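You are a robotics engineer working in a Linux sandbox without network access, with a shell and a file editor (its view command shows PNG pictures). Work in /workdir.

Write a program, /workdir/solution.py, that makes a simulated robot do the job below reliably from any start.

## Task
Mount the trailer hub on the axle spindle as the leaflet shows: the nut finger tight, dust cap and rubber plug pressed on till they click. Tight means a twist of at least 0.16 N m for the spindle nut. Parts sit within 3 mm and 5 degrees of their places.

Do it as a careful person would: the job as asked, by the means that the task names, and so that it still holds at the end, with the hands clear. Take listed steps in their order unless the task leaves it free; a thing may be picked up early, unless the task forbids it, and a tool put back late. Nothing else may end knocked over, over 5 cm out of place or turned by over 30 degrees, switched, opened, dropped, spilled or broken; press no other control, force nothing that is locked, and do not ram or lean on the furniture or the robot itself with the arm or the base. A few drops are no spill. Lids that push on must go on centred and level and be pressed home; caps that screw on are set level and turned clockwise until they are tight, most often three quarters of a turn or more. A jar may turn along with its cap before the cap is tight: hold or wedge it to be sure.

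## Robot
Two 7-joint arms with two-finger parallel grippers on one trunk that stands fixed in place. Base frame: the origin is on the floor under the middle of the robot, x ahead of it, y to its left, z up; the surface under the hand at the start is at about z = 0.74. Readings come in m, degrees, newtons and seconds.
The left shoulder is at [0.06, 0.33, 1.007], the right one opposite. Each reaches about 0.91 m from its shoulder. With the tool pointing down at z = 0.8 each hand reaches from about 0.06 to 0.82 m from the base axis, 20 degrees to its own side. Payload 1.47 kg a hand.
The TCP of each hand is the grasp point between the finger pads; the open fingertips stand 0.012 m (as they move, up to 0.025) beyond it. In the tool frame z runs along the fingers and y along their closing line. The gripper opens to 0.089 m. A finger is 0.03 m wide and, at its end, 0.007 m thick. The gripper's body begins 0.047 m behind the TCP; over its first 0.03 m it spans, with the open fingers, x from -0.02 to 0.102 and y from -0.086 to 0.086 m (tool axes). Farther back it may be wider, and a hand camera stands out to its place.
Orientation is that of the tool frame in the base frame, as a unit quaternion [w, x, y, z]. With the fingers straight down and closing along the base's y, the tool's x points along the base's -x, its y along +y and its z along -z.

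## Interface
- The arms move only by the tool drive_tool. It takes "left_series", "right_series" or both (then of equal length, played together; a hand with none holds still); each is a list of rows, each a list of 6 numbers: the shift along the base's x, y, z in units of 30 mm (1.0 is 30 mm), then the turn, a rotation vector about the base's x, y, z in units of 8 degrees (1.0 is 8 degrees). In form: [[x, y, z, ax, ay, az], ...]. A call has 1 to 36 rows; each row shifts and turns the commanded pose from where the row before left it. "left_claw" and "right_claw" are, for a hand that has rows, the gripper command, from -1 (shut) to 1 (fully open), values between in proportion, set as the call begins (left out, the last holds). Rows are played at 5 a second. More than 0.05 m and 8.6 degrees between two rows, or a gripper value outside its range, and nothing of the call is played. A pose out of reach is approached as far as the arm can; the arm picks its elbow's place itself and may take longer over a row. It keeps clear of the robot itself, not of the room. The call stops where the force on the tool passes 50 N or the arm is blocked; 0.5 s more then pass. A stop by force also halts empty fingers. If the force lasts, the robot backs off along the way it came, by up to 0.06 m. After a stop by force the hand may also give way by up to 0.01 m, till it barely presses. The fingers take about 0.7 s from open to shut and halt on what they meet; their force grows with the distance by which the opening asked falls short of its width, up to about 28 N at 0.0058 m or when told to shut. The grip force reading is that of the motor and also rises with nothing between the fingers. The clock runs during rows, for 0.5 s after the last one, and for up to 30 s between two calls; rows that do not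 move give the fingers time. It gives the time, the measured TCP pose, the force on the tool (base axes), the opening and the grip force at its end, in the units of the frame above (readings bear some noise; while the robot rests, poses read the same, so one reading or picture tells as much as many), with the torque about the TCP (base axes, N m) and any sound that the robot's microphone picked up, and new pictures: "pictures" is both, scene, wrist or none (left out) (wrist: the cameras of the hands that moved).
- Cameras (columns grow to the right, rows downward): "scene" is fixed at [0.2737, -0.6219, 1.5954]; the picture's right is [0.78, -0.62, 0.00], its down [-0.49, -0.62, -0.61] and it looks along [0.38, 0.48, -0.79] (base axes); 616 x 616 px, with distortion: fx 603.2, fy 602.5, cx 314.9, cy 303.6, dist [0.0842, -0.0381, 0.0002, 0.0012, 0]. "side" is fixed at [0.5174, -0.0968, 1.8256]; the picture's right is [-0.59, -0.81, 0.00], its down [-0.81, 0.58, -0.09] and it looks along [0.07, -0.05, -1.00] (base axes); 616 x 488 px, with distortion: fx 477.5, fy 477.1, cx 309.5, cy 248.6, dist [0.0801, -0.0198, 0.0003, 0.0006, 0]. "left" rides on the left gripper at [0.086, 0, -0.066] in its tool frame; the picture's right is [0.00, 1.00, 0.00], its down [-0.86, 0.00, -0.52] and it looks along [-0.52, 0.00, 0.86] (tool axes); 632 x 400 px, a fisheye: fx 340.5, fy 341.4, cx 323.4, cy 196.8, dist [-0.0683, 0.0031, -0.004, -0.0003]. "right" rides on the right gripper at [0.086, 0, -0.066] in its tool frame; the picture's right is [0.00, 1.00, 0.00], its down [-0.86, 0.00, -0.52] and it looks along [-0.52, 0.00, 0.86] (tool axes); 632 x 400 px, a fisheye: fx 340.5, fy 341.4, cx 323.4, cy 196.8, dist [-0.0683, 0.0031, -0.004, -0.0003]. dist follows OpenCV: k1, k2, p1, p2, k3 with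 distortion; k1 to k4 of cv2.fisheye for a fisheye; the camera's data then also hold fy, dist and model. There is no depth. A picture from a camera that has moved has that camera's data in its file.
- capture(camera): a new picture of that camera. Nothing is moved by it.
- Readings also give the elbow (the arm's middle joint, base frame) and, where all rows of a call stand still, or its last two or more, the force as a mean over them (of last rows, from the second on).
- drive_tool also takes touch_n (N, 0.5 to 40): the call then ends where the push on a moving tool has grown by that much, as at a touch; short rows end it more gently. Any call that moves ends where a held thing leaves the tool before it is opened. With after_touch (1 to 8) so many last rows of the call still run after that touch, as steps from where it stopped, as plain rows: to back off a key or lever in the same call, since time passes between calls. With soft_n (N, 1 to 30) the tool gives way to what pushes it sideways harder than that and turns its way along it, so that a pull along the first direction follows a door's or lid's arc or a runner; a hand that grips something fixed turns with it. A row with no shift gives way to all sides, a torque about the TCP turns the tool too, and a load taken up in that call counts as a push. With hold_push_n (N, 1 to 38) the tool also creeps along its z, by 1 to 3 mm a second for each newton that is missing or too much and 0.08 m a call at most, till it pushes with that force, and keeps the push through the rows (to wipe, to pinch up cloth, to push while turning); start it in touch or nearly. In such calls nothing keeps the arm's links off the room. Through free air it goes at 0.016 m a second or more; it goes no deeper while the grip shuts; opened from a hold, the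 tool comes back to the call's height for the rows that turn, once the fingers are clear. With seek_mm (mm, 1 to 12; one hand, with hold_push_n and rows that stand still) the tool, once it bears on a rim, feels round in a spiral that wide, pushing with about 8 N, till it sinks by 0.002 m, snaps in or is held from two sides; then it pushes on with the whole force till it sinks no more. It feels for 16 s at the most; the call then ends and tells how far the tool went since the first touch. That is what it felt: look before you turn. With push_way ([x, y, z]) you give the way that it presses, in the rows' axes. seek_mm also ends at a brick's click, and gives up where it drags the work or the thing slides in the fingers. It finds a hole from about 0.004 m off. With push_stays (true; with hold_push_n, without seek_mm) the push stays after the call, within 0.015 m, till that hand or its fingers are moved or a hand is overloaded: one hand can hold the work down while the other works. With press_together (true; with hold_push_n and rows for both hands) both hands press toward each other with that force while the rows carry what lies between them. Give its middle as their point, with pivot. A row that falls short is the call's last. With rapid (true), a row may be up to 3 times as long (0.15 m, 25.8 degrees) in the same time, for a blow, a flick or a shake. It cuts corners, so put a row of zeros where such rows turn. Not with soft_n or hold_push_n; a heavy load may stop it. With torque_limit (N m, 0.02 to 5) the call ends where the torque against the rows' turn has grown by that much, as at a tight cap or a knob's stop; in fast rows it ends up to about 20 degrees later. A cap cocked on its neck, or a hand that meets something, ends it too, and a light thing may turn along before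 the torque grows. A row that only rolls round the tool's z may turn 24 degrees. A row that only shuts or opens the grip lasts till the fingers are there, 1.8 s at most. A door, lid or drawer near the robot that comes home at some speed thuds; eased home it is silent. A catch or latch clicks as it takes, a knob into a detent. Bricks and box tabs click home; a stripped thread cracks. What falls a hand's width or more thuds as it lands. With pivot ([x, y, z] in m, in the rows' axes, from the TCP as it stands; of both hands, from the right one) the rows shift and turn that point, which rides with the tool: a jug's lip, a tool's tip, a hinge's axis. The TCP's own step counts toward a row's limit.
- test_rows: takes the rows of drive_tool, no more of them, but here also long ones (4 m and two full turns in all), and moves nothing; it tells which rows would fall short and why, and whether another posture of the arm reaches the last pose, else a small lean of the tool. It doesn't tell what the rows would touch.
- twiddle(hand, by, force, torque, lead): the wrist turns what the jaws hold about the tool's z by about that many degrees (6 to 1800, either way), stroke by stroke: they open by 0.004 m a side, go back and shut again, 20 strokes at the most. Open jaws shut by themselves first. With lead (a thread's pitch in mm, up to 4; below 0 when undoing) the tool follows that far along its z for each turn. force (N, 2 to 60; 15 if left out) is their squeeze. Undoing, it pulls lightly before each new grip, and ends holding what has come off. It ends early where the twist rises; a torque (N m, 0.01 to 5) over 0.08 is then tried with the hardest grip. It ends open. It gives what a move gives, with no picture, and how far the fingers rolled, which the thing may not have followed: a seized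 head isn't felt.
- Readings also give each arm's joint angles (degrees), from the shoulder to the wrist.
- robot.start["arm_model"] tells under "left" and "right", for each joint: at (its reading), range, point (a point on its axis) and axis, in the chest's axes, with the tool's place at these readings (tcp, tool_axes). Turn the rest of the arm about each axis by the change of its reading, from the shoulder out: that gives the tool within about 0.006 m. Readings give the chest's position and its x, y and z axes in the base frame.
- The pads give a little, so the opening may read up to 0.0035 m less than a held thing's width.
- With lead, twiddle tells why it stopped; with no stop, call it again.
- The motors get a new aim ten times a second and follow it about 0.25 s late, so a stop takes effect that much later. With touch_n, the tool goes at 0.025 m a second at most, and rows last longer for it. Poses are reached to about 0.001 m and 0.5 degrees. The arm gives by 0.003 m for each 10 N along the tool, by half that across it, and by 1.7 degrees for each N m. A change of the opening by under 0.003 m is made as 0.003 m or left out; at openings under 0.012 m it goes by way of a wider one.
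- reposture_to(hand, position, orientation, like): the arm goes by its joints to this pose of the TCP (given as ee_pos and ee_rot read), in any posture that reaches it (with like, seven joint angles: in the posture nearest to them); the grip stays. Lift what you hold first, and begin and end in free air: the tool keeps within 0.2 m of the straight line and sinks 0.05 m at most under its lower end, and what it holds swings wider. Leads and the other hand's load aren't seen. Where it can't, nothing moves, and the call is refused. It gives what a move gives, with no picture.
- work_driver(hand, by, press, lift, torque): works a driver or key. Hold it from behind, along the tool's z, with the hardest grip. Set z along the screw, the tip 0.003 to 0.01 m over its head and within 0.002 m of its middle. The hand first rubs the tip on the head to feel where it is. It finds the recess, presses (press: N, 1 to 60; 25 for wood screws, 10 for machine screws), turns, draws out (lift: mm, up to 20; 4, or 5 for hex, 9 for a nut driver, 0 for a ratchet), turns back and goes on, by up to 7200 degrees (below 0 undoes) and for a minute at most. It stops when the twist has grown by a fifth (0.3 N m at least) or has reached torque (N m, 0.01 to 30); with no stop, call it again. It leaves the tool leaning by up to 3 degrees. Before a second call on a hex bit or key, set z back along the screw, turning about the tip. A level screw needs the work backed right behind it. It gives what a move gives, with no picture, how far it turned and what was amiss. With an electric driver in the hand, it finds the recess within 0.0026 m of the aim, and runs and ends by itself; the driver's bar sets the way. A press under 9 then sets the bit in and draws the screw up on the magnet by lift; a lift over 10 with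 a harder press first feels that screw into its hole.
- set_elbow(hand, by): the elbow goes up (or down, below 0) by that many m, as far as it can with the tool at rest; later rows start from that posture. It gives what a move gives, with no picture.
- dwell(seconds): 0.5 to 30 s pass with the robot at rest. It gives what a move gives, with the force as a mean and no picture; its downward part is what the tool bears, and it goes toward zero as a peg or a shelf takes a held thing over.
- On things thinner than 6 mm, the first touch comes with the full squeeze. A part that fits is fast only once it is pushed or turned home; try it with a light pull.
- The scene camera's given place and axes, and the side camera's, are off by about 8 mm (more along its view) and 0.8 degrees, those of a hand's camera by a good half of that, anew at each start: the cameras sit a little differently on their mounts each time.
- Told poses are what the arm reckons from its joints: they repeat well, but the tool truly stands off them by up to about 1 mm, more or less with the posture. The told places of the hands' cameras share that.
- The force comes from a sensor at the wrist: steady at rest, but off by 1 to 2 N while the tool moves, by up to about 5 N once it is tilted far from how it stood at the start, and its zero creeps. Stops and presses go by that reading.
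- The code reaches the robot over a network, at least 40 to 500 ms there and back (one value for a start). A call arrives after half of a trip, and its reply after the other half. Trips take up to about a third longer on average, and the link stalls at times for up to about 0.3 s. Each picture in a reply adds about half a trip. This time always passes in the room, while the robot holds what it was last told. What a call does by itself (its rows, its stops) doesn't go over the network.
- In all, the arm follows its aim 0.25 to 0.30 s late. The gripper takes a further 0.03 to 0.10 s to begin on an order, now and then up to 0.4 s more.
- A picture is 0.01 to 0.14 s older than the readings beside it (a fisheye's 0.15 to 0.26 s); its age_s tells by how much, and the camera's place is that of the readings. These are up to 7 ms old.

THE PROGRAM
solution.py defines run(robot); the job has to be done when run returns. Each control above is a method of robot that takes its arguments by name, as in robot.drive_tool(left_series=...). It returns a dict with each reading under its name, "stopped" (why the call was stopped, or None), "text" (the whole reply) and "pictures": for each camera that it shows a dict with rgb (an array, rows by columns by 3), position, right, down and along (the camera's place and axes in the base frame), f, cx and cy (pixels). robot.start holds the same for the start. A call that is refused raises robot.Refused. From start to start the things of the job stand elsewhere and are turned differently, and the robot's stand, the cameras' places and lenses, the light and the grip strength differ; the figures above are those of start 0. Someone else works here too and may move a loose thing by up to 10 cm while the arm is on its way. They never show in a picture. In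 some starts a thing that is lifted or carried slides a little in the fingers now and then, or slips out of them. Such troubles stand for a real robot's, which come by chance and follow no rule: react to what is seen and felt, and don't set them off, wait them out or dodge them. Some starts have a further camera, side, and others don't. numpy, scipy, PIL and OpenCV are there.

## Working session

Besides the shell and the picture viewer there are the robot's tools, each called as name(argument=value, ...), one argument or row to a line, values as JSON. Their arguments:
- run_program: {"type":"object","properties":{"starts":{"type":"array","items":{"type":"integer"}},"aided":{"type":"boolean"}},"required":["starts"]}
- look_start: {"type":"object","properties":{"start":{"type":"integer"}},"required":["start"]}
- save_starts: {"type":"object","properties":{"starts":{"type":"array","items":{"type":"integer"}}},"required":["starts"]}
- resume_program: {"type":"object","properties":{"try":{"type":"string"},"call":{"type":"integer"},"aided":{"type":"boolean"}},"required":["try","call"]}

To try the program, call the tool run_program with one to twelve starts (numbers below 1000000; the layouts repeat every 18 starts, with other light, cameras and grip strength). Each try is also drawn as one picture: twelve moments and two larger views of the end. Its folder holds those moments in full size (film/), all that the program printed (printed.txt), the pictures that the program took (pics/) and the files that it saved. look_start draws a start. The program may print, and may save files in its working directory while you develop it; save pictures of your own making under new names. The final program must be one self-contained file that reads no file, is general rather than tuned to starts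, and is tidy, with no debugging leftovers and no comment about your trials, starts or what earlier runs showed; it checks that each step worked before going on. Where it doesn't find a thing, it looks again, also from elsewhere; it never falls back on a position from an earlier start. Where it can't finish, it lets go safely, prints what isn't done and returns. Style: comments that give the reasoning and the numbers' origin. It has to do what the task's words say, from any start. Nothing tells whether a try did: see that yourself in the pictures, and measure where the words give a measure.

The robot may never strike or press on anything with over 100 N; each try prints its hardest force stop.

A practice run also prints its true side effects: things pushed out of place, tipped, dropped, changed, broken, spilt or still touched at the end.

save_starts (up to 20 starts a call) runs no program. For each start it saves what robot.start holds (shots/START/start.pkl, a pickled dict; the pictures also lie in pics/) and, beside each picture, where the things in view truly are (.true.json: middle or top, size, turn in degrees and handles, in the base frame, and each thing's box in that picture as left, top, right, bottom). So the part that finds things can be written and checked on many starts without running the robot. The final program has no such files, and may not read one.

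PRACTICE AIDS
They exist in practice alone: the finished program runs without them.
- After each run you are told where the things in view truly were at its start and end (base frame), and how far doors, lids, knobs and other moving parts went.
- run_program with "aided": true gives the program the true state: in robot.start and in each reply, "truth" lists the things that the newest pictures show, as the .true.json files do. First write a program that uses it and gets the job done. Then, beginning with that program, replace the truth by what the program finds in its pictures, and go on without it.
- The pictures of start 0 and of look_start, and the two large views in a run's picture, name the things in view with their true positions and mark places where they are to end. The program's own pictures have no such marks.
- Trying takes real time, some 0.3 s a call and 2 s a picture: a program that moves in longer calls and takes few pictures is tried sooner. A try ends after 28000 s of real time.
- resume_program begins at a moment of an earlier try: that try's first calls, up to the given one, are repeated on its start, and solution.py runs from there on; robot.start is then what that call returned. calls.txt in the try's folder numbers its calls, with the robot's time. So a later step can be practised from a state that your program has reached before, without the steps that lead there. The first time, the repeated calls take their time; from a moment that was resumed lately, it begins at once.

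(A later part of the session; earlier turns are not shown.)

```bash
cd /workdir; cat src/c_arm.py src/d_bench.py
```

```text
# ---------------------------------------------------------------- moving

class Arm:
    """One arm with its gripper and camera. Every move starts from the measured pose."""

    FULL_OPENING = 88.9
    WRIST_REACH = 644  # shoulder to wrist is 649 mm with the elbow straight
    TURNS = (40, 320)  # yaw from the arm's own bearing that the last joint's 175 degrees allow

    def __init__(self, robot, name):
        self.robot, self.name, self.side = robot, name, 1 if name == "left" else -1
        start = robot.start
        first_joint = start["arm_model"][name]["point"][0] @ np.array(start["chest axes"])
        self.shoulder = 1000 * (start["chest position"] + first_joint)
        self.mount = np.zeros(6)
        self.spindle = None  # the spindle's foot in this arm's own reckoning, if it reaches there
        self.read(start)

    def read(self, reply):
        place = 1000 * np.array(reply[self.name + "_ee_pos"])
        self.axes = Rotation.from_quat(np.roll(reply[self.name + "_ee_rot"], -1))
        _, across, along = self.axes.as_matrix().T
        # Yaws a full turn apart are not the same to the last joint, so its angle picks the one.
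        self.joints = reply[self.name + "_joint angles"]
        about = self.yaw_for(place, 180 + self.joints[6])
        yaw = about + (np.degrees(np.arctan2(-across[0], across[1])) - about + 180) % 360 - 180
        self.pose = np.r_[place, yaw, np.degrees(np.arctan2(along[:2] @ heading(yaw), -along[2]))]
        self.opening = 1000 * reply[self.name + "_grip_width"]
        self.grip_force = reply[self.name + "_grasp_force"]
        self.force = np.array(reply[self.name + "_contact_force"])
        self.heard = reply.get("heard") or ""

    def point(self, offset):
        """Where a point of the tool frame is now."""
        return self.pose[:3] + self.axes.apply(offset)

    def offset_of(self, point):
        return self.axes.inv().apply(point - self.pose[:3])

    def yaw_for(self, place, turn):
        """The yaw that is `turn` from the arm's bearing to a place; at 180 the last joint is centred."""
        x, y = place[:2] - self.shoulder[:2]
        return np.degrees(np.arctan2(y, x)) + self.side * turn

    def turn_for(self, place, yaw):
        return (self.side * (yaw - self.yaw_for(place, 0))) % 360

    def spare_reach(self, pose):
        """The wrist lies 247 mm behind the TCP and 76 mm to the shoulder's side of the tool."""
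        along = tool_axes(*pose[3:]).apply((0, 0, 1))
        back = self.shoulder - (pose[:3] - 247 * along)
        sideways = back - (back @ along) * along
        return self.WRIST_REACH - np.linalg.norm(back - 76 * sideways / np.linalg.norm(sideways))

    def within_reach(self, pose):
        """The pose, drawn toward the shoulder as far as need be."""
        pose = np.array(pose, float)
        while self.spare_reach(pose) < 0:
            pose[:2] -= 3 * heading(self.yaw_for(pose, 0))
        return pose

    def call(self, control, **arguments):
        """Use one of the robot's controls; returns why it was stopped, if it was."""
        try:
            reply = getattr(self.robot, control)(**arguments)
        except self.robot.Refused as refusal:
            raise Trouble(f"the {self.name} arm refuses: {refusal}") from refusal
        self.read(reply)
        if "left the tool" in (reply["stopped"] or ""):
            raise Lost(f"a part slipped out of the {self.name} hand")
        return reply["stopped"]

    def play(self, rows, opening=None, **options):
        """Play rows of (shift, rotation vector). Only a stop that the options ask for is no trouble."""
        arguments = {self.name + "_series": (np.array(rows, float) / (30, 30, 30, 8, 8, 8)).tolist()}
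        if opening is not None:
            arguments[self.name + "_claw"] = 2 * min(opening / self.FULL_OPENING, 1) - 1
        stop = self.call("drive_tool", **arguments, **options)
        if stop and not options:
            raise Trouble(f"the {self.name} arm was {stop}")
        return stop

    def move(self, goal, opening=None, slower=1):
        """Go in a straight line through free air. A slower move also starts and stops softly."""
        goal = np.array(goal, float)
        for _ in range(6 * slower):
            gap = goal - self.pose
            needed = int(max(slower * np.linalg.norm(gap[:3]) / 40, min(slower, 2) * np.hypot(*gap[3:]) / 7.5)) + slower
            count = min(needed, 34)  # a call has 36 rows at the most
            shares = np.linspace(0, 1, count + 1)
            path = self.pose + np.outer(np.sin(shares * np.pi / 2) ** 2 if slower > 1 else shares, gap * count / needed)
            axes = [self.axes] + [tool_axes(*pose[3:]) for pose in path[1:]]
            turns = [(b * a.inv()).as_rotvec(degrees=True) for a, b in zip(axes, axes[1:])]
            self.play(np.r_[np.c_[np.diff(path[:, :3], axis=0), turns], np.zeros((2, 6))], opening)
            if np.abs(goal - self.pose).max() < 2:
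                return
        raise Trouble(f"the {self.name} arm does not get to where it should")

    def twist(self):
        """How far the first joint has drifted from facing the hand."""
        return abs(self.joints[0] + self.side * self.yaw_for(self.pose, 0))

    def untwist(self, joints):
        """Take the posture nearest to these angles, with the tool where it is."""
        self.call("reposture_to", hand=self.name, position=(self.pose[:3] / 1000).tolist(),
                  orientation=np.roll(self.axes.as_quat(), 1).tolist(), like=list(joints))

    def glide(self, place, axes):
        """Go slowly to any place and axes, by the shortest turn."""
        way = np.r_[place - self.pose[:3], (axes * self.axes.inv()).as_rotvec(degrees=True)]
        self.play([way / 28] * 28 + [np.zeros(6)] * 2)
        if np.linalg.norm(place - self.pose[:3]) > 8:
            raise Trouble(f"the {self.name} arm does not get to where it should")

    def settle(self, goal, offset=(0, 0, 0)):
        """Bring a point of the tool down onto a place, to within some tenths of a mm.

        The joints move in steps, which scatter the tool by about 0.3 mm. So the aim
        is put right by the mean of four readings on the way.
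        """
        for k, z in enumerate(np.linspace(self.point(offset)[2], goal[2], 5)[1:], 1):
            shift = (at_height(goal, z) - self.point(offset)) / (k, k, 1)
            count = int(np.linalg.norm(shift) / 15) + 1
            self.play([np.r_[shift / count, 0, 0, 0]] * count)

    def rise(self, z):
        """Go straight up to at least this height."""
        if self.pose[2] < z - 2:
            self.move(self.within_reach(np.r_[self.pose[:2], z, self.pose[3:]]), slower=2)

    def lower(self, depth, touch=5, stride=3):
        """Go straight down so far, or to a touch; says whether something was touched."""
        count = min(int(max(depth, 0) / stride) + 1, 36)
        return bool(self.play([[0, 0, -max(depth, 0) / count, 0, 0, 0]] * count, touch_n=touch))

    def grip(self, opening):
        self.play(np.zeros((2, 6)), opening)

    def holds(self):
        return self.grip_force > 4

    def look(self):
        view = View(self.robot.capture(camera=self.name)["pictures"][self.name], self.mount)
        for block in hand_blocks(self.opening)[:6]:
            view.hide(self.point(block))
        return view


@dataclass
class Hold:
    """How a part sits in a hand, or is to."""
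    arm: Arm
    part: Part
    shape: Part         # the part as it is seen and gripped: itself, or upside down
    offset: np.ndarray  # the middle of its underside, in the tool frame
    pitch: float        # the tool's pitch at which the part is level
    bite: float         # height of the fingertips on the part
    room: float = 18    # the fingers come down this much wider than the part
    yaw: float = 0.0    # the tool's yaw less the part's
    neat: bool = True   # fit for mounting; any other hold only serves to bring the part into the open

    def place(self):
        return self.arm.point(self.offset)

    def move(self, goal):
        """The hub's 17 N are close to what a weak grip bears, so it must not be jolted at all."""
        self.arm.move(goal, slower=4 if self.part is HUB else 2)

    def gape(self):
        return self.shape.width + self.room

    def pose_for(self, place, yaw, axis=UP):
        """The pose that has the part at a place, as near to that axis as the tool's pitch can bring it."""
        pitch = self.pitch - np.degrees(np.arctan2(axis[:2] @ heading(yaw), axis[2]))
        return np.r_[place - tool_axes(yaw, pitch).apply(self.offset), yaw, pitch]

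    def over(self, pose, z):
        """The pose above another at which the part and the fingertips are no lower than z."""
        under = tool_axes(*pose[3:]).apply(self.offset)[2] + min(self.bite, 0)
        return np.r_[pose[:2], z - under + self.shape.radius * abs(np.sin(np.radians(pose[4] - self.pitch))), pose[3:]]

    def body(self):
        """Points (tool frame) that fill the hand and outline the part."""
        rim = self.shape.radius * heading(np.arange(0, 360, 15))
        return np.concatenate([*hand_blocks(self.shape.width),
                               self.offset + tool_axes(0, self.pitch).inv().apply(at_height(rim, 0))])

    def check(self):
        """Make sure that the part is between the fingers."""
        if self.part is SEAL:  # too soft to tell by the grip's force, or for the robot to notice its loss
            plan = Plan([self.arm.look()], self.place(), 24, self.place()[2] + SEAL.height)
            orange = np.mean(np.linalg.norm(tints(plan.tone) - ORANGE, axis=-1) < 0.2)
            note("orange", orange)
            held = orange > 0.06  # it fills a fifth of this square
        else:
            held = self.arm.holds()
        if not held:
            raise Lost(f"the {self.part.name} is not in the hand")

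    def measure(self):
        """See where the part is in the fingers now."""
        self.check()
        if self.part is SEAL:  # squeezed, it is no longer round; its bore is wide enough to do without
            return
        arm, place, view = self.arm, self.place(), self.arm.look()
        # One view can hardly tell lower from nearer. The grip is good to 2 mm, so more than that is a slide down.
        fit = max((trace([view], place - slide * UP, self.shape.bold_edges(), blur=0.5, reach=2.5)
                   for slide in (0, 4, 6, 8, 10, 12)), key=lambda fit: fit.share - apart(fit.place, place) / 20)
        note("held", self.part.name, arm.opening, arm.grip_force, arm.offset_of(fit.place) - self.offset, fit.share, "err", _err(self.part, fit.place, arm))
        if fit.share < 0.25:
            raise Trouble(f"the {self.part.name} does not sit well in the hand")
        self.offset = arm.offset_of(fit.place)


# ---------------------------------------------------------------- what stands where

@dataclass
class Lying:
    """How a loose part lies."""
    place: np.ndarray  # the middle of its underside
    yaw: float         # see yaw_of
    shape: Part        # the part itself, or upside down
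    axis: np.ndarray   # UP itself if it lies flat

    def point(self, xy, height):
        """Where a point is that would be there, seen from the underside's middle, if the part lay flat."""
        return self.place + lean_of(self.axis).apply(at_height(xy, height))

    def drum(self, xy, height, radius):
        """The block round a disc of the part."""
        middle = self.point(xy, height)
        return block(middle, middle[2] + radius * np.hypot(*self.axis[:2]), radius)

    def outline(self):
        """Blocks round the part; a hub's studs come first."""
        if self.shape.name != HUB.name:
            return [self.drum((0, 0), height, self.shape.radius) for height in (0, self.shape.height)]
        studs = STUD_CIRCLE * heading(self.yaw + np.arange(0, 360, 90))
        return [*(self.drum(xy, STUD_TOP, 6.5) for xy in studs),
                self.drum((0, 0), FLANGE_TOP, HUB.radius), self.drum((0, 0), HUB.height, BARREL_RADIUS)]

    def top(self):
        return max(top for _, _, top, *_ in self.outline())


def block(xy, top, radius=0, half=(0, 0), yaw=0):
    """Something that stands on the table: a cylinder, or a box with these half sides."""
    return (*xy[:2], top, radius, *half, yaw)


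def beside(points, blocks):
    """How far each point lies outside each block, seen from above."""
    to = points[:, None, :2] - blocks[:, :2]
    along, across = (abs((to * heading(blocks[:, 6] + 90 * k)).sum(-1)) - blocks[:, 4 + k] for k in (0, 1))
    return np.hypot(np.maximum(along, 0), np.maximum(across, 0)) - blocks[:, 3]


class Bench:
    """The table, the spindle and the leaflet, and the parts that still lie loose."""

    SURE = 0.42  # a part scores 0.5 to 0.85 as itself; anything else stays under 0.33

    def __init__(self, views, table):
        self.table, self.loose, self.mounted, self.rest = table, {}, [], None
        self.felt = []  # things that were met but not seen
        self.handled = set()  # once lifted, a part may fall and land any way up
        self.find_spindle(views)
        self.find_leaflet(views)
        plan = Plan(views, *AREA, table, 4.0)
        wood = cv2.erode((is_wood(plan.tone) & plan.seen).astype(np.uint8), np.ones((9, 9)), borderValue=0)
        self.top = cv2.convexHull(plan.xy[wood > 0].astype(np.float32))
        self.update_all(views)

    def find_spindle(self, views):
        plan = Plan(views, *AREA, self.table + PLATE_TOP, 2.0)
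        off_red = np.linalg.norm(tints(plan.tone) - RED, axis=-1)
        score, plate = plan.best(-(plan.ring_mean(off_red, 45) + plan.ring_mean(off_red, 62)) / 2)
        if score < -0.25:
            raise Trouble("the spindle's red plate is not to be seen")
        plan = Plan(views, plate, 60, self.table + PLATE_TOP)  # the spindle's foot is the plate's dark middle
        dark = np.linalg.norm(tints(plan.tone) - RED, axis=-1) > 0.25
        plate = plan.best(plan.ring_mean(dark.astype(np.float32), 20) - 1.0 * (apart(plan.xy, plate) > 15))[1]
        plan = Plan(views, plate, 24, self.table + SPINDLE_TOP, 0.5)
        near = apart(plan.xy, plate) < 10
        self.spindle = at_height(plan.best(plan.ring_edge(SPINDLE_TIP_RADIUS) - 1.0 * ~near)[1], self.table)
        self.plate_yaw = polygon_yaw(views, self.spindle, self.table + PLATE_TOP, 4, 2 * PLATE_HALF)

    def find_leaflet(self, views):
        """The leaflet's lower edge: a line of its width with paper behind, and wood before and beside."""
        plan = Plan(views, *AREA, self.table, 4.0)
        paper = (~is_wood(plan.tone) & plan.seen).astype(np.float32)
        fits = []
        for yaw in range(-45, 46, 2):
            xy = cells((0, 0), 125, 4.0)
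            behind, aside = xy @ heading(yaw), abs(xy @ heading(yaw + 90))
            inside = (abs(behind - 12) < 12) & (aside < LEAFLET_HALF)
            around = (abs(behind) < 24) & (aside < LEAFLET_HALF + 40) & ~inside
            score = cv2.filter2D(paper, -1, inside / inside.sum() - around / around.sum(), borderType=cv2.BORDER_CONSTANT)
            fits.append((*plan.best(score - 1.0 * (plan.xy[..., 0] < self.spindle[0])), yaw))
        self.leaflet = max(fits, key=lambda fit: fit[0])[1:]

    def hide_stack(self, views):
        for view, (x, y, top, radius, *_) in product(views, self.stack()):
            rim = np.array([x, y]) + radius * heading(np.arange(0, 360, 20))
            view.hide(np.r_[at_height(rim, top), at_height(rim, max(top - 60, self.table))])

    def bare(self, view, points):
        """Where a view shows the wood or the plate, in light or shade."""
        tint = tints(view.sample(view.tone, points))
        red = (np.linalg.norm(tint - RED, axis=-1) < 0.17) & (apart(points, self.spindle) < 1.5 * PLATE_HALF)
        return red | (np.linalg.norm(tint, axis=-1) < 0.17)

    def clutter(self, views):
        """A map of where something lies on the table or the plate: 3 views in 4 see neither wood nor red there."""
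        self.hide_stack(views)
        xy, odd, seen = cells(*AREA, 2.0), 0, 0
        for view in views:
            plane = at_height(xy, self.table + 6)
            counts = (view.sample(view.valid, plane) > 0.5) & (apart(xy, view.place) < 450)
            for share in (0.15, 0.3, 0.5, 0.7):  # the leaflet may stand in the line of sight
                sight = plane[counts] + share * (view.place - plane[counts])
                counts[counts] = sight[:, 2] > self.leaflet_height(sight[:, :2], margin=10)
            odd, seen = odd + (counts & ~self.bare(view, plane)), seen + counts
        top = cv2.fillPoly(np.zeros(odd.shape), [np.rint((self.top - xy[0, 0]) / 2).astype(np.int32)], 1)
        return xy, (odd > 0.75 * seen) & (top > 0) & (self.leaflet_height(xy, margin=10) == self.table)

    def unclaimed(self, xy):
        """Which of these spots are clear of all that is known to stand on the table or the plate."""
        return beside(xy, np.array(self.stack()[:1] + self.bolts() + self.outlines())).min(1) > 3

    def strays(self, views, part):
        """Spots where something lies that is not accounted for, with the share of the part's disc that it fills."""
        xy, odd = self.clutter(views)
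        odd = cv2.morphologyEx(odd.astype(np.uint8), cv2.MORPH_OPEN, np.ones((2, 2))) > 0  # the plate's outline
        odd[odd] = self.unclaimed(xy[odd])
        disc = apart(cells((0, 0), 2 * int(part.radius / 2) + 3, 2.0), (0, 0)) < part.radius + 2
        filled = cv2.filter2D(odd.astype(np.float32), -1, disc / disc.sum())
        while filled.max() > 0.015:  # half of what a thin ring on its edge fills
            # Of the discs that it fills about as well, the middle one is centred on it.
            peak = xy[np.unravel_index(filled.argmax(), filled.shape)]
            near = apart(xy, peak) < 2 * part.radius
            note("stray", peak, filled.max())
            yield at_height(xy[near & (filled > 0.9 * filled.max())].mean(0), self.table), filled.max()
            filled[near] = 0

    def silhouette(self, part, views, spot):
        """Roughly how a fallen part lies near a spot, even if it stands on its edge.

        Each pose is tried by the ground that it would cover in each view: there must be no
        wood or red in that, and nothing else round it.
        """
        xy, body, fits = cells(spot, 2 * int(part.radius + 20) + 1, 2.0), part.solid(), []
        plane = at_height(xy, self.table)
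        grounds = [(0.5 - self.bare(view, plane)) * (view.sample(view.valid, plane) > 0.5) for view in views]
        allowed = apart(xy, spot) < part.radius + 20
        allowed[allowed] = self.unclaimed(xy[allowed])
        for angle, toward, floor in product(range(0, 91, 15), range(0, 360, 12), (0, PLATE_TOP)):
            axis, score = leaning(angle, toward), 0
            points = lean_of(axis).apply(body - part.height / 2 * UP)
            middle = at_height(spot, self.table + floor - points[:, 2].min())
            for view, ground in zip(views, grounds):
                rays, cover = middle + points - view.place, np.zeros_like(ground)
                cast = view.place + rays * ((self.table - view.place[2]) / rays[:, 2:])
                cover[tuple(np.rint((cast[:, 1::-1] - xy[0, 0, ::-1]) / 2).astype(int).clip(0, len(xy) - 1).T)] = 1
                halo = cv2.dilate(cover, np.ones((7, 7))) - cover
                score += cv2.filter2D(ground, -1, cover / cover.sum() - halo / halo.sum(), borderType=cv2.BORDER_CONSTANT)
            cell = np.unravel_index(np.argmax(score * allowed), score.shape)
            # The ground that it covers shifts a little further than the part itself.
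            middle[:2] += (xy[cell] - spot[:2]) * (view.place[2] - middle[2]) / (view.place[2] - self.table)
            fits.append(Fit(middle - part.height / 2 * axis, axis, score[cell] / len(views)))
        fit = max(fits, key=lambda fit: fit.share)
        note("silhouette", part.name, fit.place + part.height / 2 * fit.axis, fit.axis, tilt(fit.axis), float(fit.share), "flat", float(max(f.share for f in fits[:180])))
        return fit

    def locate(self, part, views, spot):
        """Find how a fallen part lies on the table or the plate near a spot; says whether it is there."""
        self.hide_stack(views)
        rough = self.silhouette(part, views, spot)
        there = rough.share > 0.42  # a part scores 0.45 to 0.9, stains and shadows under 0.4
        pose = pose_of(part, views, at_height(rough.place + part.height / 2 * rough.axis, self.table) if there else spot)
        if there and tilt(rough.axis) > STEEP and (pose is None or pose[1].share < 0.6):
            pose = part, rough
        return self.record(part, views, pose)

    def locate_on_hub(self, part, views):
        """The same on the flange of the mounted hub."""
        spots = at_height(self.spindle[:2] + 52 * heading(np.arange(0, 360, 45)), self.table + HUB.seat + FLANGE_TOP)
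        poses = filter(None, (pose_of(part, views, spot) for spot in spots))
        return self.record(part, views, max(poses, key=lambda pose: pose[1].share, default=None))

    def update_all(self, views):
        xy, odd = self.clutter(views)
        xy = xy[cv2.erode(odd.astype(np.uint8), np.ones((3, 3))) > 0]
        if len(xy):
            self.update(views, (xy.max(0) + xy.min(0)) / 2, np.ptp(xy, axis=0) / 2 + 40)

    def update(self, views, centre, half):
        """Look around a centre for the parts that lie flat; returns those that were seen.

        A part that has been handled is only sought where it was left.
        """
        self.hide_stack(views)
        plan_at = cache(lambda z: Plan(views, centre, half, z))
        plan, finds = plan_at(self.table + SEAL.edges[0].height), []
        for part in PARTS[len(self.mounted):]:
            known = self.loose.get(part)
            if known and not plan.at(np.pad(plan.seen[25:-25, 25:-25], 25), known.place[:2]):
                continue  # where it lay is not in view, so there is no ground to think it elsewhere
            if part not in self.handled:
                poses = [(part, self.table + z, True) for z in ((0, REST_TOP) if part is WASHER else (0,))]
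            else:
                poses = [(known.shape, known.place[2], self.lies_at(part, plan.xy))] if known and known.axis is UP else []
            finds += [(part, shape, z, np.where(where, likeness(shape, lambda height: plan_at(z + height)), -1))
                      for shape, z, where in poses]
        # One ring can pass for another, so the best fit claims its ground first. The hub, whose bore
        # looks like several parts, comes before all, and then the parts that lie where they lay.
        seen, taken = [], self.leaflet_height(plan.xy) > self.table
        while finds:
            peaks = [plan.best(np.where(taken, -1, score)) for *_, score in finds]
            ranks = [score + (score > self.SURE) * (2 * (part is HUB) + self.lies_at(part, xy))
                     for (score, xy), (part, *_) in zip(peaks, finds)]
            (score, xy), (part, shape, z, _) = max(zip(ranks, peaks, finds), key=lambda entry: entry[0])[1:]
            if score < self.SURE:
                break
            place = at_height(xy, z)
            note("seen", part.name, shape is part, place, score) if not self.lies_at(part, xy) else 0
            self.loose[part] = Lying(place, yaw_of(part, views, place), shape, UP)
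            if z == self.table + REST_TOP:
                self.rest = self.loose[part]
            seen.append(part)
            taken |= apart(plan.xy, place) < part.radius + 10
            finds = [find for find in finds if find[0] is not part]
        return seen

    def record(self, part, views, pose):
        """Note how a fallen part lies, if it was found. With nothing near to lean on, it does not lean."""
        if pose:
            shape, fit = pose
            gap = beside(fit.place[None], self.obstacles(part)).min() - part.radius
            flat = tilt(fit.axis) < 6 and fit.place[2] < self.table + 2.5 or gap > 3 and tilt(fit.axis) < 20
            place, axis = (at_height(fit.place, self.table), UP) if flat else (fit.place, fit.axis)
            self.loose[part] = Lying(place, yaw_of(part, [view.squared(axis, place) for view in views], place), shape, axis)
            self.handled.add(part)
        return bool(pose)

    def inside(self, place):
        """How far a place is from the table's edge."""
        return cv2.pointPolygonTest(self.top, tuple(place[:2]), True)

    def lies_at(self, part, xy):
        return part in self.loose and apart(self.loose[part].place, xy) < 8

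    def leaflet_height(self, xy, margin=0):
        edge, yaw = self.leaflet
        behind, aside = (xy - edge) @ heading(yaw) + margin, abs((xy - edge) @ heading(yaw + 90))
        return self.table + np.clip(behind / np.tan(LEAFLET_LEAN), 0, LEAFLET_TOP) * (aside < LEAFLET_HALF + 20)

    def stack(self, mounted=None):
        """The spindle with what is on it."""
        sizes = [(45, 23), (95, 16), (SPINDLE_TOP, 11)]
        for part in self.mounted if mounted is None else mounted:
            sizes += [(part.seat + FLANGE_TOP, 64), (part.seat + STUD_TOP, 57), (part.seat + part.height, 29)] \
                if part is HUB else [(part.seat + part.height, part.radius)]
        return [block(self.spindle, self.table + top, radius) for top, radius in sizes]

    def bolts(self):
        return [block(self.spindle[:2] + 79 * heading(self.plate_yaw + turn), self.table + 14, 8) for turn in range(45, 360, 90)]

    def outlines(self, but=None):
        return [drum for part, lying in self.loose.items() if part is not but for drum in lying.outline()]

    def obstacles(self, but=None, mounted=None):
        """All that stands on the table, except the part that is to be taken."""
        blocks = self.stack(mounted) + self.bolts() + self.felt
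        blocks += [block(self.spindle, self.table + PLATE_TOP, 0, (PLATE_HALF, PLATE_HALF), self.plate_yaw)]
        blocks += self.outlines(but) + (self.loose[HUB].outline()[:4] if but is HUB and HUB in self.loose else [])
        if self.rest and self.rest is not self.loose.get(but):
            blocks += [block(self.rest.place, self.table + top, 1, half, self.rest.yaw)
                       for top, half in ((REST_BASE, REST_HALF), (REST_TOP, RIDGE_HALF))]
        return np.array(blocks)

    def clearance(self, points, blocks):
        """The least gap between points and what stands on the table; the way up from them is as free.

        Heights are better known than outlines, so a gap above a thing counts 2.5 mm more.
        """
        low = points[points[:, 2] < blocks[:, 2].max(initial=0) + 20]
        gaps = np.maximum(beside(low, blocks), low[:, 2:] - blocks[:, 2] + 2.5).min(initial=20)
        over_leaflet = points[:, 2] - self.leaflet_height(points[:, :2], margin=8)
        return min(gaps, np.sin(LEAFLET_LEAN) * np.min(np.where(over_leaflet < points[:, 2] - self.table, over_leaflet, 999)))

    def high(self):
        """The height at which whatever moves over the table clears all on it."""
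        return max(top for _, _, top, *_ in self.stack()) + 15

    def low(self):
        """The height that clears the loose things, wherever someone may have pushed them."""
        return max([self.table + REST_TOP] + [lying.top() for lying in self.loose.values()]) + 15
```

```bash
cd /workdir; cat src/e_plan.py src/z_dev.py; cat dev/exp_drop.py
```

```text
# ---------------------------------------------------------------- choosing hands and poses

class Planner:
    """Weighs reach, the last joint's range and the room round the hand."""

    PITCHES = ((0, 0), (-10, 3), (10, 6), (-20, 8), (20, 14), (-30, 14), (-40, 20))  # each with its cost

    def __init__(self, bench, arms):
        self.bench, self.arms = bench, arms

    def best_pose(self, hold, place, yaws, blocks, axis=UP):
        """The cost and pose that bring a hold to a place with most room and reach to spare."""
        arm, best = hold.arm, (np.inf, None)
        hand = np.concatenate(hand_blocks(hold.gape()))
        blocks = blocks[apart(blocks, place) < 220]
        for yaw in yaws:
            turn = arm.turn_for(place, yaw)
            pose = hold.pose_for(place, arm.yaw_for(place, turn), axis)
            spare = min(arm.spare_reach(pose), arm.spare_reach(hold.over(pose, self.bench.high())))
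            cost = abs(turn - 180) / 60 + max(20 - spare, 0) / 10
            if Arm.TURNS[0] <= turn <= Arm.TURNS[1] and spare >= 0 and cost < best[0]:
                gap = self.bench.clearance(pose[:3] + tool_axes(*pose[3:]).apply(hand), blocks)
                cost += max(16 - gap, 0) ** 2 / 10
                if gap > (3 if hold.neat else 1) and cost < best[0]:
                    best = cost, pose
        return best

    def grasp(self, arm, part, shape, pitch=0, floor=-np.inf):
        """The hold on a level part, with the fingertips no lower than a floor (counted from its underside)."""
        lean = np.sin(np.radians(pitch))
        corner = 8 * np.sign(pitch)  # a leaning finger takes the part near its lower corner
        if part is HUB:  # there it has to be centred between the studs, half way up them
            corner, floor = 10 * lean, FLANGE_TOP
        bite = max(shape.bite, floor + (15 - abs(corner)) * abs(lean))
        offset = (corner, 0, fingertip(shape.squeeze)) + tool_axes(0, pitch).inv().apply(-bite * UP)
        return Hold(arm, part, shape, offset, pitch, bite)

    def ways_to_pick(self, part, mounted=None):
        """(cost, hold, pose) for each hand and pitch that can take a part that lies flat."""
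        lying, blocks = self.bench.loose[part], self.bench.obstacles(part, mounted)
        if part is NUT:  # by its flats
            turns = np.arange(30, 360, 60)
        elif part is HUB:  # between its studs, by two of its barrel's twelve flats: on corners it twists and slides
            turns = np.add.outer(np.arange(0, 360, 90), (33, 57)).ravel()
        elif lying is self.bench.rest:  # beside the ridge
            turns = (0, -10, 10, -20, 20, 180, 170, 190, 160, 200)
        else:
            turns = np.arange(0, 360, 10)
        for arm, (pitch, price) in product(self.arms, self.PITCHES * (lying.axis is UP)):
            hold = self.grasp(arm, part, lying.shape, pitch, self.bench.table - lying.place[2])
            cost, pose = self.best_pose(hold, lying.place, lying.yaw + np.array(turns), blocks)
            if pose is not None:
                hold.yaw = pose[3] - lying.yaw
                yield cost + price, hold, pose

    def ways_to_free(self, part):
        """(cost, hold, pose) for a part that leans or lies in a corner: any grip that gets it out.

        The fingers shut along its level diameter, open only a little, and may take it with a
        corner of their pads or with their very tips.
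        """
        bench, lying = self.bench, self.bench.loose[part]
        shape, axis, blocks = lying.shape, lying.axis, bench.obstacles(part)
        downhill = np.degrees(np.arctan2(axis[1], axis[0]))
        turns = [turn for turn in range(0, 360, 10) if tilt(axis) * abs(np.sin(np.radians(turn))) < 12]
        touching = 59 if part is HUB else max(shape.height / 2, shape.bite + 4)  # where the pads meet it
        room = min(2 * part.radius - part.width + 7, 12)
        for arm, turn, (pitch, price) in product(self.arms, turns * int(tilt(axis) < STEEP), self.PITCHES):
            yaw, along = downhill + turn, tool_axes(downhill + turn, pitch)
            level = pitch + np.degrees(np.arctan2(axis[:2] @ heading(yaw), axis[2]))
            price += abs(np.sin(np.radians(turn))) * tilt(axis)
            if part is HUB:  # by its flats, if it can be
                price += 2 * abs((yaw - lying.yaw + 15) % 30 - 15)
            for shift, depth in product((0, -6, 6, -11, 11), (12, 6, 3, 0.5) if abs(level) < 46 else ()):
                offset = (shift, 0, fingertip(shape.squeeze) - depth) + along.inv().apply(-touching * axis) * (1, 0, 1)
                hold = Hold(arm, part, shape, offset, level, touching - depth, room, neat=False)
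                corners = list(product((-15, 15), (-shape.width / 2, shape.width / 2), [fingertip(shape.width)]))
                tips = hold.pose_for(lying.place, yaw, axis)[:3] + along.apply(corners)
                if min((tips - lying.place) @ axis) > FLANGE_TOP if part is HUB else tips[:, 2].min() > bench.table:
                    cost, pose = self.best_pose(hold, lying.place, [yaw], blocks, axis)
                    if pose is not None:
                        yield cost + price + abs(shift) + 20 / (depth + 1), hold, pose

    def pulls(self, lying):
        """(cost, spot, way) to drag a part by. One that leans is best drawn downhill, off what it leans on."""
        shape, axis = lying.shape, lying.axis
        if tilt(axis) < STEEP:
            for way, out in product(heading(np.arange(0, 360, 20)), (0, 0.6, 1)):  # from its middle to its rim
                yield 8 * out - 30 * way @ axis[:2], lying.point(out * shape.radius * way, shape.height), way
        else:  # by the top of its rim, at the end that leads; the hub is only ever righted
            downhill = axis[:2] / np.hypot(*axis[:2])
            for sign, height in ((-1, shape.rim()[0] + 4), (1, shape.rim()[1] - 4))[:1 if shape.name == HUB.name else 2]:
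                for turn in (-30, 0, 30):
                    way = sign * heading(np.degrees(np.arctan2(*downhill[::-1])) + turn)
                    yield abs(turn) / 4, lying.point(-shape.radius * downhill, height), way

    def way_to_drag(self, part):
        """The arm, the pose of its shut fingers on a part, and the shift that gets the part into the open."""
        bench, lying = self.bench, self.bench.loose[part]
        blocks, ways = bench.obstacles(part), []
        walls = blocks[blocks[:, 2] > min(lying.place[2], bench.table + 12) + 2]
        for price, spot, way in self.pulls(lying):
            path = lying.point((0, 0), part.height / 2)[:2] + np.outer(np.linspace(5, 50, 6), way)
            room = np.minimum(beside(path, walls).min(1) - part.radius, 20)
            price -= room.mean() + 4 * min(room.min(), 0)
            price += 200 * (bench.inside(path[-1]) < 20 or bench.leaflet_height(path[-1], part.radius + 40) > bench.table)
            for arm, (pitch, lean) in product(self.arms, self.PITCHES[:5]):
                shut = Hold(arm, part, lying.shape, np.array([0, 0, fingertip(0)]), pitch, 0, -lying.shape.width, neat=False)
                cost, pose = self.best_pose(shut, spot, np.arange(0, 360, 20), blocks)
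                if pose is not None and arm.spare_reach(pose + np.r_[50 * way, 0, 0, 0]) > 0:
                    ways.append((cost + price + lean, arm, pose, at_height(50 * way, 0)))
        if not ways:
            raise Trouble(f"no hand can get at the {part.name}")
        return min(ways, key=lambda way: way[0])[1:]

    def way_onto_spindle(self, hold):
        part, arm, bench = hold.part, hold.arm, self.bench
        if arm.spindle is None or hold.shape is not part or not hold.neat or abs(hold.pitch) > (0 if part is NUT else 15):
            return np.inf, None
        # The leaflet shows the studs on the plate's diagonals.
        yaws = bench.plate_yaw + 45 + hold.yaw + np.arange(0, 360, 90) if part is HUB else np.arange(0, 360, 10)
        blocks = np.reshape(bench.outlines(part), (-1, 7))
        return self.best_pose(hold, arm.spindle + UP * (part.seat if part is HUB else max(part.seat, 80)), yaws, blocks)

    def way_to_free_spot(self, hold):
        """A pose that sets the part down nearby in the open, in easy reach of a hand that reaches the spindle."""
        bench, radius = self.bench, hold.part.radius
        blocks, spots = bench.obstacles(hold.part, bench.mounted + [HUB]), cells(AREA[0], (38, 78), 20.0).reshape(-1, 2)
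        room = beside(spots, blocks).min(1) - radius
        inside = np.array([bench.inside(spot) for spot in spots]) - radius
        reach = np.min([abs(apart(spots, arm.shoulder) - 480) for arm in self.arms if self.above(arm) is not None], 0)
        costs = (apart(spots, hold.place()) + 10 * np.maximum(70 - room, 0) + 4 * np.maximum(100 - inside, 0)
                 + 20 * np.maximum(reach - 150, 0))
        fit = (room > 12) & (inside > 5) & (bench.leaflet_height(spots, margin=radius + 60) == bench.table)
        for spot in spots[fit][np.argsort(costs[fit])]:
            pose = self.best_pose(hold, at_height(spot, bench.table), np.arange(0, 360, 15), blocks)[1]
            if pose is not None:
                return pose
        raise Trouble(f"there is no free spot to set the {hold.part.name} down")

    def choose(self, part):
        """The best hold and pose to take a part; one that cannot go straight onto the spindle costs more."""
        ways = [(cost + min(self.way_onto_spindle(hold)[0], 20), hold, pose) for cost, hold, pose in self.ways_to_pick(part)]
        ways = ways or list(self.ways_to_free(part))
        if not ways:
            raise Trouble(f"no hand can get at the {part.name}")
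        return min(ways, key=lambda way: way[0])[1:]

    def above(self, arm):
        """The pose with upright fingers over the spindle, if this arm reaches it with all parts on."""
        if arm.spindle is not None:
            pose = np.r_[arm.spindle + (0, 0, PLUG.seat + PLUG.height + 27), arm.yaw_for(arm.spindle, 180), 0]
            if arm.spare_reach(pose) > 0:
                return arm.within_reach(np.r_[pose[:2], self.bench.high() + 25, pose[3:]])
        return None

    def way_over_table(self, hold, goal):
        """The poses by which a part is carried to above a goal.

        It stays low, where it cannot fall far, till the stack or the leaflet is in the way.
        """
        bench, start = self.bench, hold.arm.pose
        z, body, blocks = max(bench.low(), hold.place()[2]), hold.body(), bench.obstacles(hold.part)
        path = np.linspace(hold.over(start, z), hold.over(goal, z), 40)
        for k, pose in enumerate(path):
            if bench.clearance(pose[:3] + tool_axes(*pose[3:]).apply(body), blocks) < 12:
                turning, z = path[max(k - 1, 0)], max(z, bench.high())
                return [path[0], turning][:2 * bool(k)] + [hold.over(turning, z), hold.over(goal, z)]
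        return [path[0], path[-1]]




# ---- development hook
import sys, pickle, traceback
np.set_printoptions(precision=2, suppress=True, linewidth=200)
_LOG, _N = [], [0]
_ZS = {'grease seal': 789, 'large bearing': 802, 'trailer hub': 824, 'small bearing': 855, 'thrust washer': 864, 'spindle nut': 873, 'nut retainer': 877, 'dust cap': 877, 'grease plug': 901}
def note(*a):
    _LOG.append("%d %s" % (_N[0], " ".join(("%.2f" % x if isinstance(x, float) else str(x)) for x in a)))
_TR = {}
def _err(part, place, arm):
    t = _TR.get(list(_ZS)[[0,1,2,3,4,5,6,7,8][[p.name for p in PARTS].index(part.name)]])
    if t is None: return "-"
    return "%s t%s" % (arm.axes.inv().apply(place + (0, 0, part.height / 2) - 1000 * np.array(t["centre"])).round(1), t.get("tilt"))
def _true(part):
    t = _TR.get(list(_ZS)[[p.name for p in PARTS].index(part.name)])
    return t and "%s t%s" % (1000 * np.array(t["centre"]), t["tilt"])
def _tell(r):
    return "; ".join("%s %s t%s" % (t["name"], np.round(1000 * np.array(t["centre"])).astype(int), t.get("tilt")) for t in r.get("truth", []) if t["name"] in _ZS)
class _Spy:
    def __init__(s, robot): s.r = robot; s.start = robot.start; s.Refused = robot.Refused; s.calls = []
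    def __getattr__(s, name):
        def call(**kw):
            r = getattr(s.r, name)(**kw); _N[0] += 1
            if name == "capture": _TR.clear(); _TR.update({t["name"]: t for t in r.get("truth", [])})
            f, who = sys._getframe(1), []
            while f and len(who) < 5: who.append(f.f_code.co_name); f = f.f_back
            s.calls.append((_N[0], name, who, kw, {k: v for k, v in r.items() if k != "pictures"}))
            extra = [l for l in r.get("text", "").split("\n") if l and not l.startswith(("time_s", "left_", "right_", "chest")) and name != "capture"]
            extra = [l for l in extra if "joints allow" not in l and "as much as was asked" not in l and "stops so far" not in l]
            if extra: _LOG.append("   %d [%s] %s" % (_N[0], "<".join(who[1:3]), " / ".join(extra)[:400]))
            if "truth" in s.start and any("left the tool" in l or "thud" in l for l in extra):
                _LOG.append("   DROP at %s %s: %s" % (r["left_ee_pos"], r["right_ee_pos"], _tell(s.capture(camera="scene"))))
            return r
        return call
_run = run
def _see(job, part):
    if "truth" not in job.arms[0].robot.start: return "-"
    for c in ("scene", "left", "right"):
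        for t in job.arms[0].robot.capture(camera=c)["truth"]:
            if t["name"] == list(_ZS)[PARTS.index(part)]: return "%s t%s" % (1000 * np.array(t["centre"]), t["tilt"])
def _truth(job): note('TRUTH', _tell(job.arms[0].robot.capture(camera='scene')))
def run(robot):
    spy = _Spy(robot)
    try: globals().get('_exp', _run)(spy)
    except Exception: _LOG.append(traceback.format_exc()); print(_LOG[-1][-600:])
    if "truth" in spy.start: _LOG.append("END " + _tell(spy.capture(camera="scene")))
    open("log.txt", "w").write("\n".join(_LOG) + "\n"); pickle.dump(spy.calls, open("calls.pkl", "wb"))
    print(_N[0], "calls;", [l[:90] for l in _LOG if "TROUBLE" in l][:6])

import random
_carry, _done = Job.carry, set()
def _dcarry(self, goal):
    hold, arm = self.hold, self.hold.arm
    if hold.part in _done or apart(goal, self.bench.spindle) > 40: return _carry(self, goal)
    _done.add(hold.part)
    path = np.array([arm.pose] + self.planner.way_over_table(hold, goal))
    s = np.r_[0, np.cumsum(np.linalg.norm(np.diff(path[:, :3], axis=0), axis=1) + 1e-6)]
    u = s[-1] - random.random() * min(s[-1], 260)
    for p, k in zip(path[1:], s[1:]):
        if k < u: hold.move(p)
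    hold.move([np.interp(u, s, c) for c in path.T])
    at = hold.place() - self.bench.spindle
    arm.grip(hold.shape.width + 6); arm.grip(hold.shape.width + 25); arm.rise(self.bench.high() + 25)
    note("XDROP", hold.part.name, "r %.0f z %.0f" % (np.hypot(*at[:2]), at[2]), "spindle", self.bench.spindle[:2], "->", _see(self, hold.part))
    raise Lost("x")
Job.carry = _dcarry
```

```bash
cd /workdir; cat src/f_job.py | head -260
```

```text
# ---------------------------------------------------------------- the job

# Views that cover one arm's half of the table: x, y (to its own side), z, turn, pitch. At pitch -25
# the camera looks about straight down; the others give the calibration its different angles.
SURVEY = ((420, 200, 1000, 45, 0), (500, 250, 980, 100, 0), (360, 480, 980, 150, -25), (620, 480, 980, 165, -25),
          (620, 120, 980, 190, -25), (380, 140, 980, 190, -25), (550, 280, 960, 185, 12), (500, 350, 980, 270, 0))
SECOND_LOOK = (30, -70, -15, 20, 0)  # every other sweep is shifted so, to see behind things
PARK = (340, 440, 1040, 180, 0)
PARKED_JOINTS = (-21, -35, 0, 136, 0, 79, 0)  # the elbow straight above the line from shoulder to hand

# Heights of the underside below which a part has got past what it could rest on too early: the
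# spindle's tip or shoulder, the seal (for the hub), the nut (retainer) or the hub's rim (cap).
CAUGHT = {SEAL: 100, LARGE: 100, HUB: 50.5, SMALL: 122, WASHER: 133, NUT: 141, RETAINER: 137.5, CAP: 121, PLUG: 162}


class Job:
    def __init__(self, robot):
        self.arms = [Arm(robot, "right"), Arm(robot, "left")]
        self.bench = self.planner = self.hold = None
        self.wedged = False  # the last try at an awkward grip has failed
        self.swung = {}  # for each hand that points sideways, the upright place and axes it came from
        self.play = {}  # how far each mounted part sits off the spindle's axis

    # ---- keeping the arms out of trouble

    def other(self, arm):
        return self.arms[1 - self.arms.index(arm)]

    def station(self, arm, x, y, z, turn, pitch):
        place = np.array([x, arm.side * y, z], float)
        return np.r_[place, arm.yaw_for(place, turn), pitch]

    def lift_clear(self, arm):
        if self.bench:
            arm.rise(self.bench.high() + 25)

    def park(self, arm):
        goal = self.station(arm, *PARK)
        if np.abs(goal - arm.pose).max() > 5:
            self.lift_clear(arm)
            arm.move(goal)

    def use(self, arm):
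        """Get the other arm out of the way, and this one over all that stands on the table."""
        self.park(self.other(arm))
        self.lift_clear(arm)
        if arm.twist() > 50:  # left to drift on, the first joint would run out of range
            note("ease", arm.name, arm.joints)
            self.park(arm)
            arm.untwist(PARKED_JOINTS)
            note("eased", arm.joints)

    # ---- getting to know the bench

    def sweep(self, arm, attempt):
        self.use(arm)
        views = []
        for station in np.array(SURVEY) + attempt % 2 * np.array(SECOND_LOOK):
            arm.move(arm.within_reach(self.station(arm, *station)), Arm.FULL_OPENING)
            views.append(arm.look())
        return views

    def look_round(self, arm, place, z, turns):
        """Views of a place from the sides that the last joint gives, the nearest side first."""
        views = []
        for turn in turns[::1 if arm.turn_for(arm.pose, arm.pose[3]) < 180 else -1]:
            arm.move(arm.within_reach(np.r_[place[:2], z, arm.yaw_for(place, turn), 0]), Arm.FULL_OPENING)
            views.append(arm.look())
        return views

    def survey(self, attempt):
        views, heights = [], []
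        for arm in self.arms:
            own = self.sweep(arm, attempt)
            arm.mount, height = calibrate(own, 740.0)  # the table's height as the task gives it
            views += own
            heights.append(height)
        self.bench = Bench(views, np.mean(heights))
        self.planner = Planner(self.bench, self.arms)
        for arm in self.arms[::-1]:
            if arm.spare_reach(np.r_[self.bench.spindle + (0, 0, SPINDLE_TOP + 30), 0, 0]) > -35:
                self.sight_spindle(arm)

    def sight_spindle(self, arm):
        """Measure the spindle's tip with this arm, whose reckoning is off by up to 1 mm in its own way.

        The views go round the tip by the last joint alone, so the camera's error cancels in their
        mean. What each is off from the mean is that error, just where a held part will be.
        """
        self.use(arm)
        arm.spindle = self.bench.spindle.copy()
        if self.planner.above(arm) is not None:
            arm.spindle[2] = self.touch(arm, arm.spindle + (0, 0, SPINDLE_TOP)) - SPINDLE_TOP
            self.lift_clear(arm)
        views = self.look_round(arm, arm.spindle, arm.spindle[2] + SPINDLE_TOP + 30, (45, 135, 225, 315))
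        fits = [trace([view], arm.spindle, [Edge(SPINDLE_TIP_RADIUS, SPINDLE_TOP)]) for view in views]
        if min(fit.share for fit in fits) < 0.3:
            raise Trouble("the spindle's tip is not seen well")
        arm.spindle = np.mean([fit.place for fit in fits], 0)
        errors = [view.told_axes @ (arm.spindle - fit.place) for view, fit in zip(views, fits)]
        note("spindle", arm.name, self.bench.spindle, arm.spindle, np.mean(errors, 0), np.std(errors, 0), min(fit.share for fit in fits))
        arm.mount = arm.mount + np.r_[np.mean(errors, 0), 0, 0, 0]
        note("mount", arm.name, list(arm.mount.round(3)))

    def touch(self, arm, top):
        """Come down on a top with shut fingers; returns its height."""
        tips = (0, 0, fingertip(0))
        arm.move(self.planner.above(arm), opening=0)
        arm.settle(top + (0, 0, 6), tips)
        if not arm.lower(11, touch=4, stride=1):
            raise Trouble("nothing is felt on the spindle")
        return arm.point(tips)[2]

    def search(self, part, attempt):
        """Look for a part all over the table, first with the hand nearer to where it was.

        One hand's views leave some doubt behind tall things, so faint traces count only with both.
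        """
        bench, views, tried = self.bench, [], []
        for arm, least in zip(sorted(self.arms, key=lambda arm: abs(arm.pose[1])), (0.2, 0)):
            views += self.sweep(arm, attempt)
            bench.update_all(views)
            if part in bench.loose:
                return True
            for spot, filled in bench.strays(views, part):
                if filled < least or len(tried) == (2 if least else 6):
                    break
                if all(apart(spot, other) > 15 for other in tried):
                    tried.append(spot)
                    if self.examine(part, spot):
                        return True
        return HUB in bench.mounted and bench.locate_on_hub(part, self.views_of(bench.spindle))

    def views_of(self, place):
        """Views from three sides by the nearer hand."""
        arm = min(self.arms, key=lambda arm: apart(arm.shoulder, place))
        self.use(arm)
        return self.look_round(arm, place, self.bench.high() + 25, (70, 180, 290))

    def examine(self, part, place):
        """Look closely for a fallen part near a place; says whether it is there."""
        found = self.bench.locate(part, self.views_of(place), at_height(place, self.bench.table))
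        note("examined", part.name, self.bench.loose[part].shape is part, self.bench.loose[part].point((0, 0), part.height / 2), tilt(self.bench.loose[part].axis), "true", _true(part)) if found else 0
        return found

    # ---- handling

    def approach(self, part):
        """Go over a part and look at it and round it, till all lies as was thought."""
        bench = self.bench
        for _ in range(5):
            hold, pose = self.planner.choose(part)
            note("choose", part.name, hold.arm.name, pose, hold.neat, hold.offset, hold.pitch)
            arm, before = hold.arm, dict(bench.loose)
            self.use(arm)
            arm.move(hold.over(pose, bench.high()), hold.gape())
            view = arm.look()
            if part not in bench.update([view], before[part].place, 150) and part not in bench.handled:
                del bench.loose[part]
                raise Trouble(f"the {part.name} is no longer where it was")
            if all(bench.lies_at(other, lying.place) for other, lying in before.items()):
                return hold, pose[3], view
        raise Trouble(f"the {part.name} does not lie still")

    def pick(self, part):
        hold, yaw, view = self.approach(part)
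        arm, lying = hold.arm, self.bench.loose.pop(part)  # if this fails, it has to be found anew
        hover = UP * (lying.top() - lying.place[2] - hold.bite + 18)
        arm.move(hold.pose_for(lying.place + hover, yaw, lying.axis))
        views = [view, arm.look()]
        fit, now = (trace(some, lying.place, hold.shape.bold_edges(), lying.axis, sink=1) for some in (views, views[1:]))
        note("traced", lying.place, fit.place, now.share, "err", _err(part, fit.place, arm))
        if now.share < (0.5 if hold.neat else 0.3):  # the wood's grain gives up to 0.4, a part in the open over 0.7
            raise Trouble(f"the {part.name} is no longer where it was")
        place = at_height(fit.place, lying.place[2])
        if part in (NUT, HUB) and hold.neat:
            step = 60 if part is NUT else 90
            yaw += (yaw_of(part, views, place) + hold.yaw - yaw + step / 2) % step - step / 2
            arm.move(hold.pose_for(place + hover, yaw))
        arm.settle(place + hover - 12 * UP, hold.offset)
        self.take(hold, place)
        if part is HUB:  # the springy arm would snatch it up
            arm.play([[0, 0, 1.5, 0, 0, 0]] * 10)

    def take(self, hold, place):
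        """Come down round a part from just above it, and grip it."""
        arm = hold.arm
        self.bench.handled.add(hold.part)
        # The seal and the washer are so thin that the fingertips go on till they feel the table.
        # They swing lower as they shut, so they rise by as much first.
        thin = hold.neat and hold.shape.bite <= 0 and place[2] == self.bench.table
        swing = fingertip(hold.shape.squeeze) - fingertip(hold.gape())
        try:
            arm.lower(hold.place()[2] - place[2] + thin * (swing + 3))
            if thin:
                arm.play([[0, 0, swing, 0, 0, 0]])
            if hold.place()[2] > place[2] + 2.5:
                raise Trouble(f"the fingers met something on their way down to the {hold.part.name}")
            arm.grip(hold.shape.squeeze)
            hold.offset = arm.offset_of(place) * (1, 0, 1)  # the fingers centre it
            note("gripped", arm.opening, arm.grip_force, hold.offset)
            hold.check()
        except Trouble:
            arm.grip(hold.gape())
            raise
        self.hold = hold

    def drag(self, part):
        """Draw a part into the open, or topple it, with the shut fingertips: their rubber grips better than the table."""
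        arm, pose, shift = self.planner.way_to_drag(part)
        note("drag", part.name, arm.name, pose, shift)
        lying = self.bench.loose.pop(part)
        self.use(arm)
        arm.move(np.r_[pose[:2], self.bench.high() + 25, pose[3:]], opening=0)
        arm.move(np.r_[pose[:2], lying.top() + 35, pose[3:]])
        if arm.lower(arm.pose[2] - pose[2] + 8, touch=3):
            arm.play([np.r_[shift / 10, 0, 0, 0]] * 10, hold_push_n=5, push_way=[0, 0, -1])
            arm.play([[0, 0, 10, 0, 0, 0]] * 2)
        if not (self.examine(part, lying.point((0, 0), part.height / 2) + shift / 2) or self.search(part, 0)):
            raise Trouble(f"the {part.name} is not to be seen any more")

    def carry(self, goal):
        for pose in self.planner.way_over_table(self.hold, goal):
            self.hold.move(pose)

    def let_go(self):
        hold, self.hold = self.hold, None
        hold.arm.grip(hold.shape.width + 12)

    def set_down(self):
        hold, bench, arm = self.hold, self.bench, self.hold.arm
        pose = self.planner.way_to_free_spot(hold)
        note("spot", pose)
        self.carry(pose)
        hold.move(hold.over(pose, bench.low()))
        arm.lower(bench.low() - bench.table + 10)  # on to the touch: the hub's weight stretches the arm by 5 mm
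        place = hold.place()
        if place[2] > bench.table + 14:  # more than a slide in the fingers would explain
            bench.felt.append(block(place, place[2], 50))
            hold.move(hold.over(pose, bench.low()))
            raise Trouble(f"something lies where the {hold.part.name} was to go")
        self.let_go()
        if hold.neat:
            bench.loose[hold.part] = Lying(at_height(place, bench.table), arm.pose[3] - hold.yaw, hold.shape, UP)
        elif not self.examine(hold.part, place):
            raise Trouble(f"the {hold.part.name} is not where it was set down")

    def turn_over(self):
        """Pass a part that is upside down to the other hand, which takes it from the other end.

        The hands point at each other across the robot's front, rolled so that their fingers mesh.
        The hub's flange keeps them apart, so there both shut upright, which bears its weight best.
        """
        hold, part = self.hold, self.hold.part
        giver, taker = hands = hold.arm, self.other(hold.arm)
        taken = self.planner.grasp(taker, part, UPSIDE_DOWN[part] if hold.shape is part else part)
        taken.yaw = 45
        meeting = np.array([450, 0, self.bench.high() + 100])
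        hold.move(hold.over(giver.pose, self.bench.high()))
        hold.move(self.station(giver, 450, 230, meeting[2], 180, 0))
```

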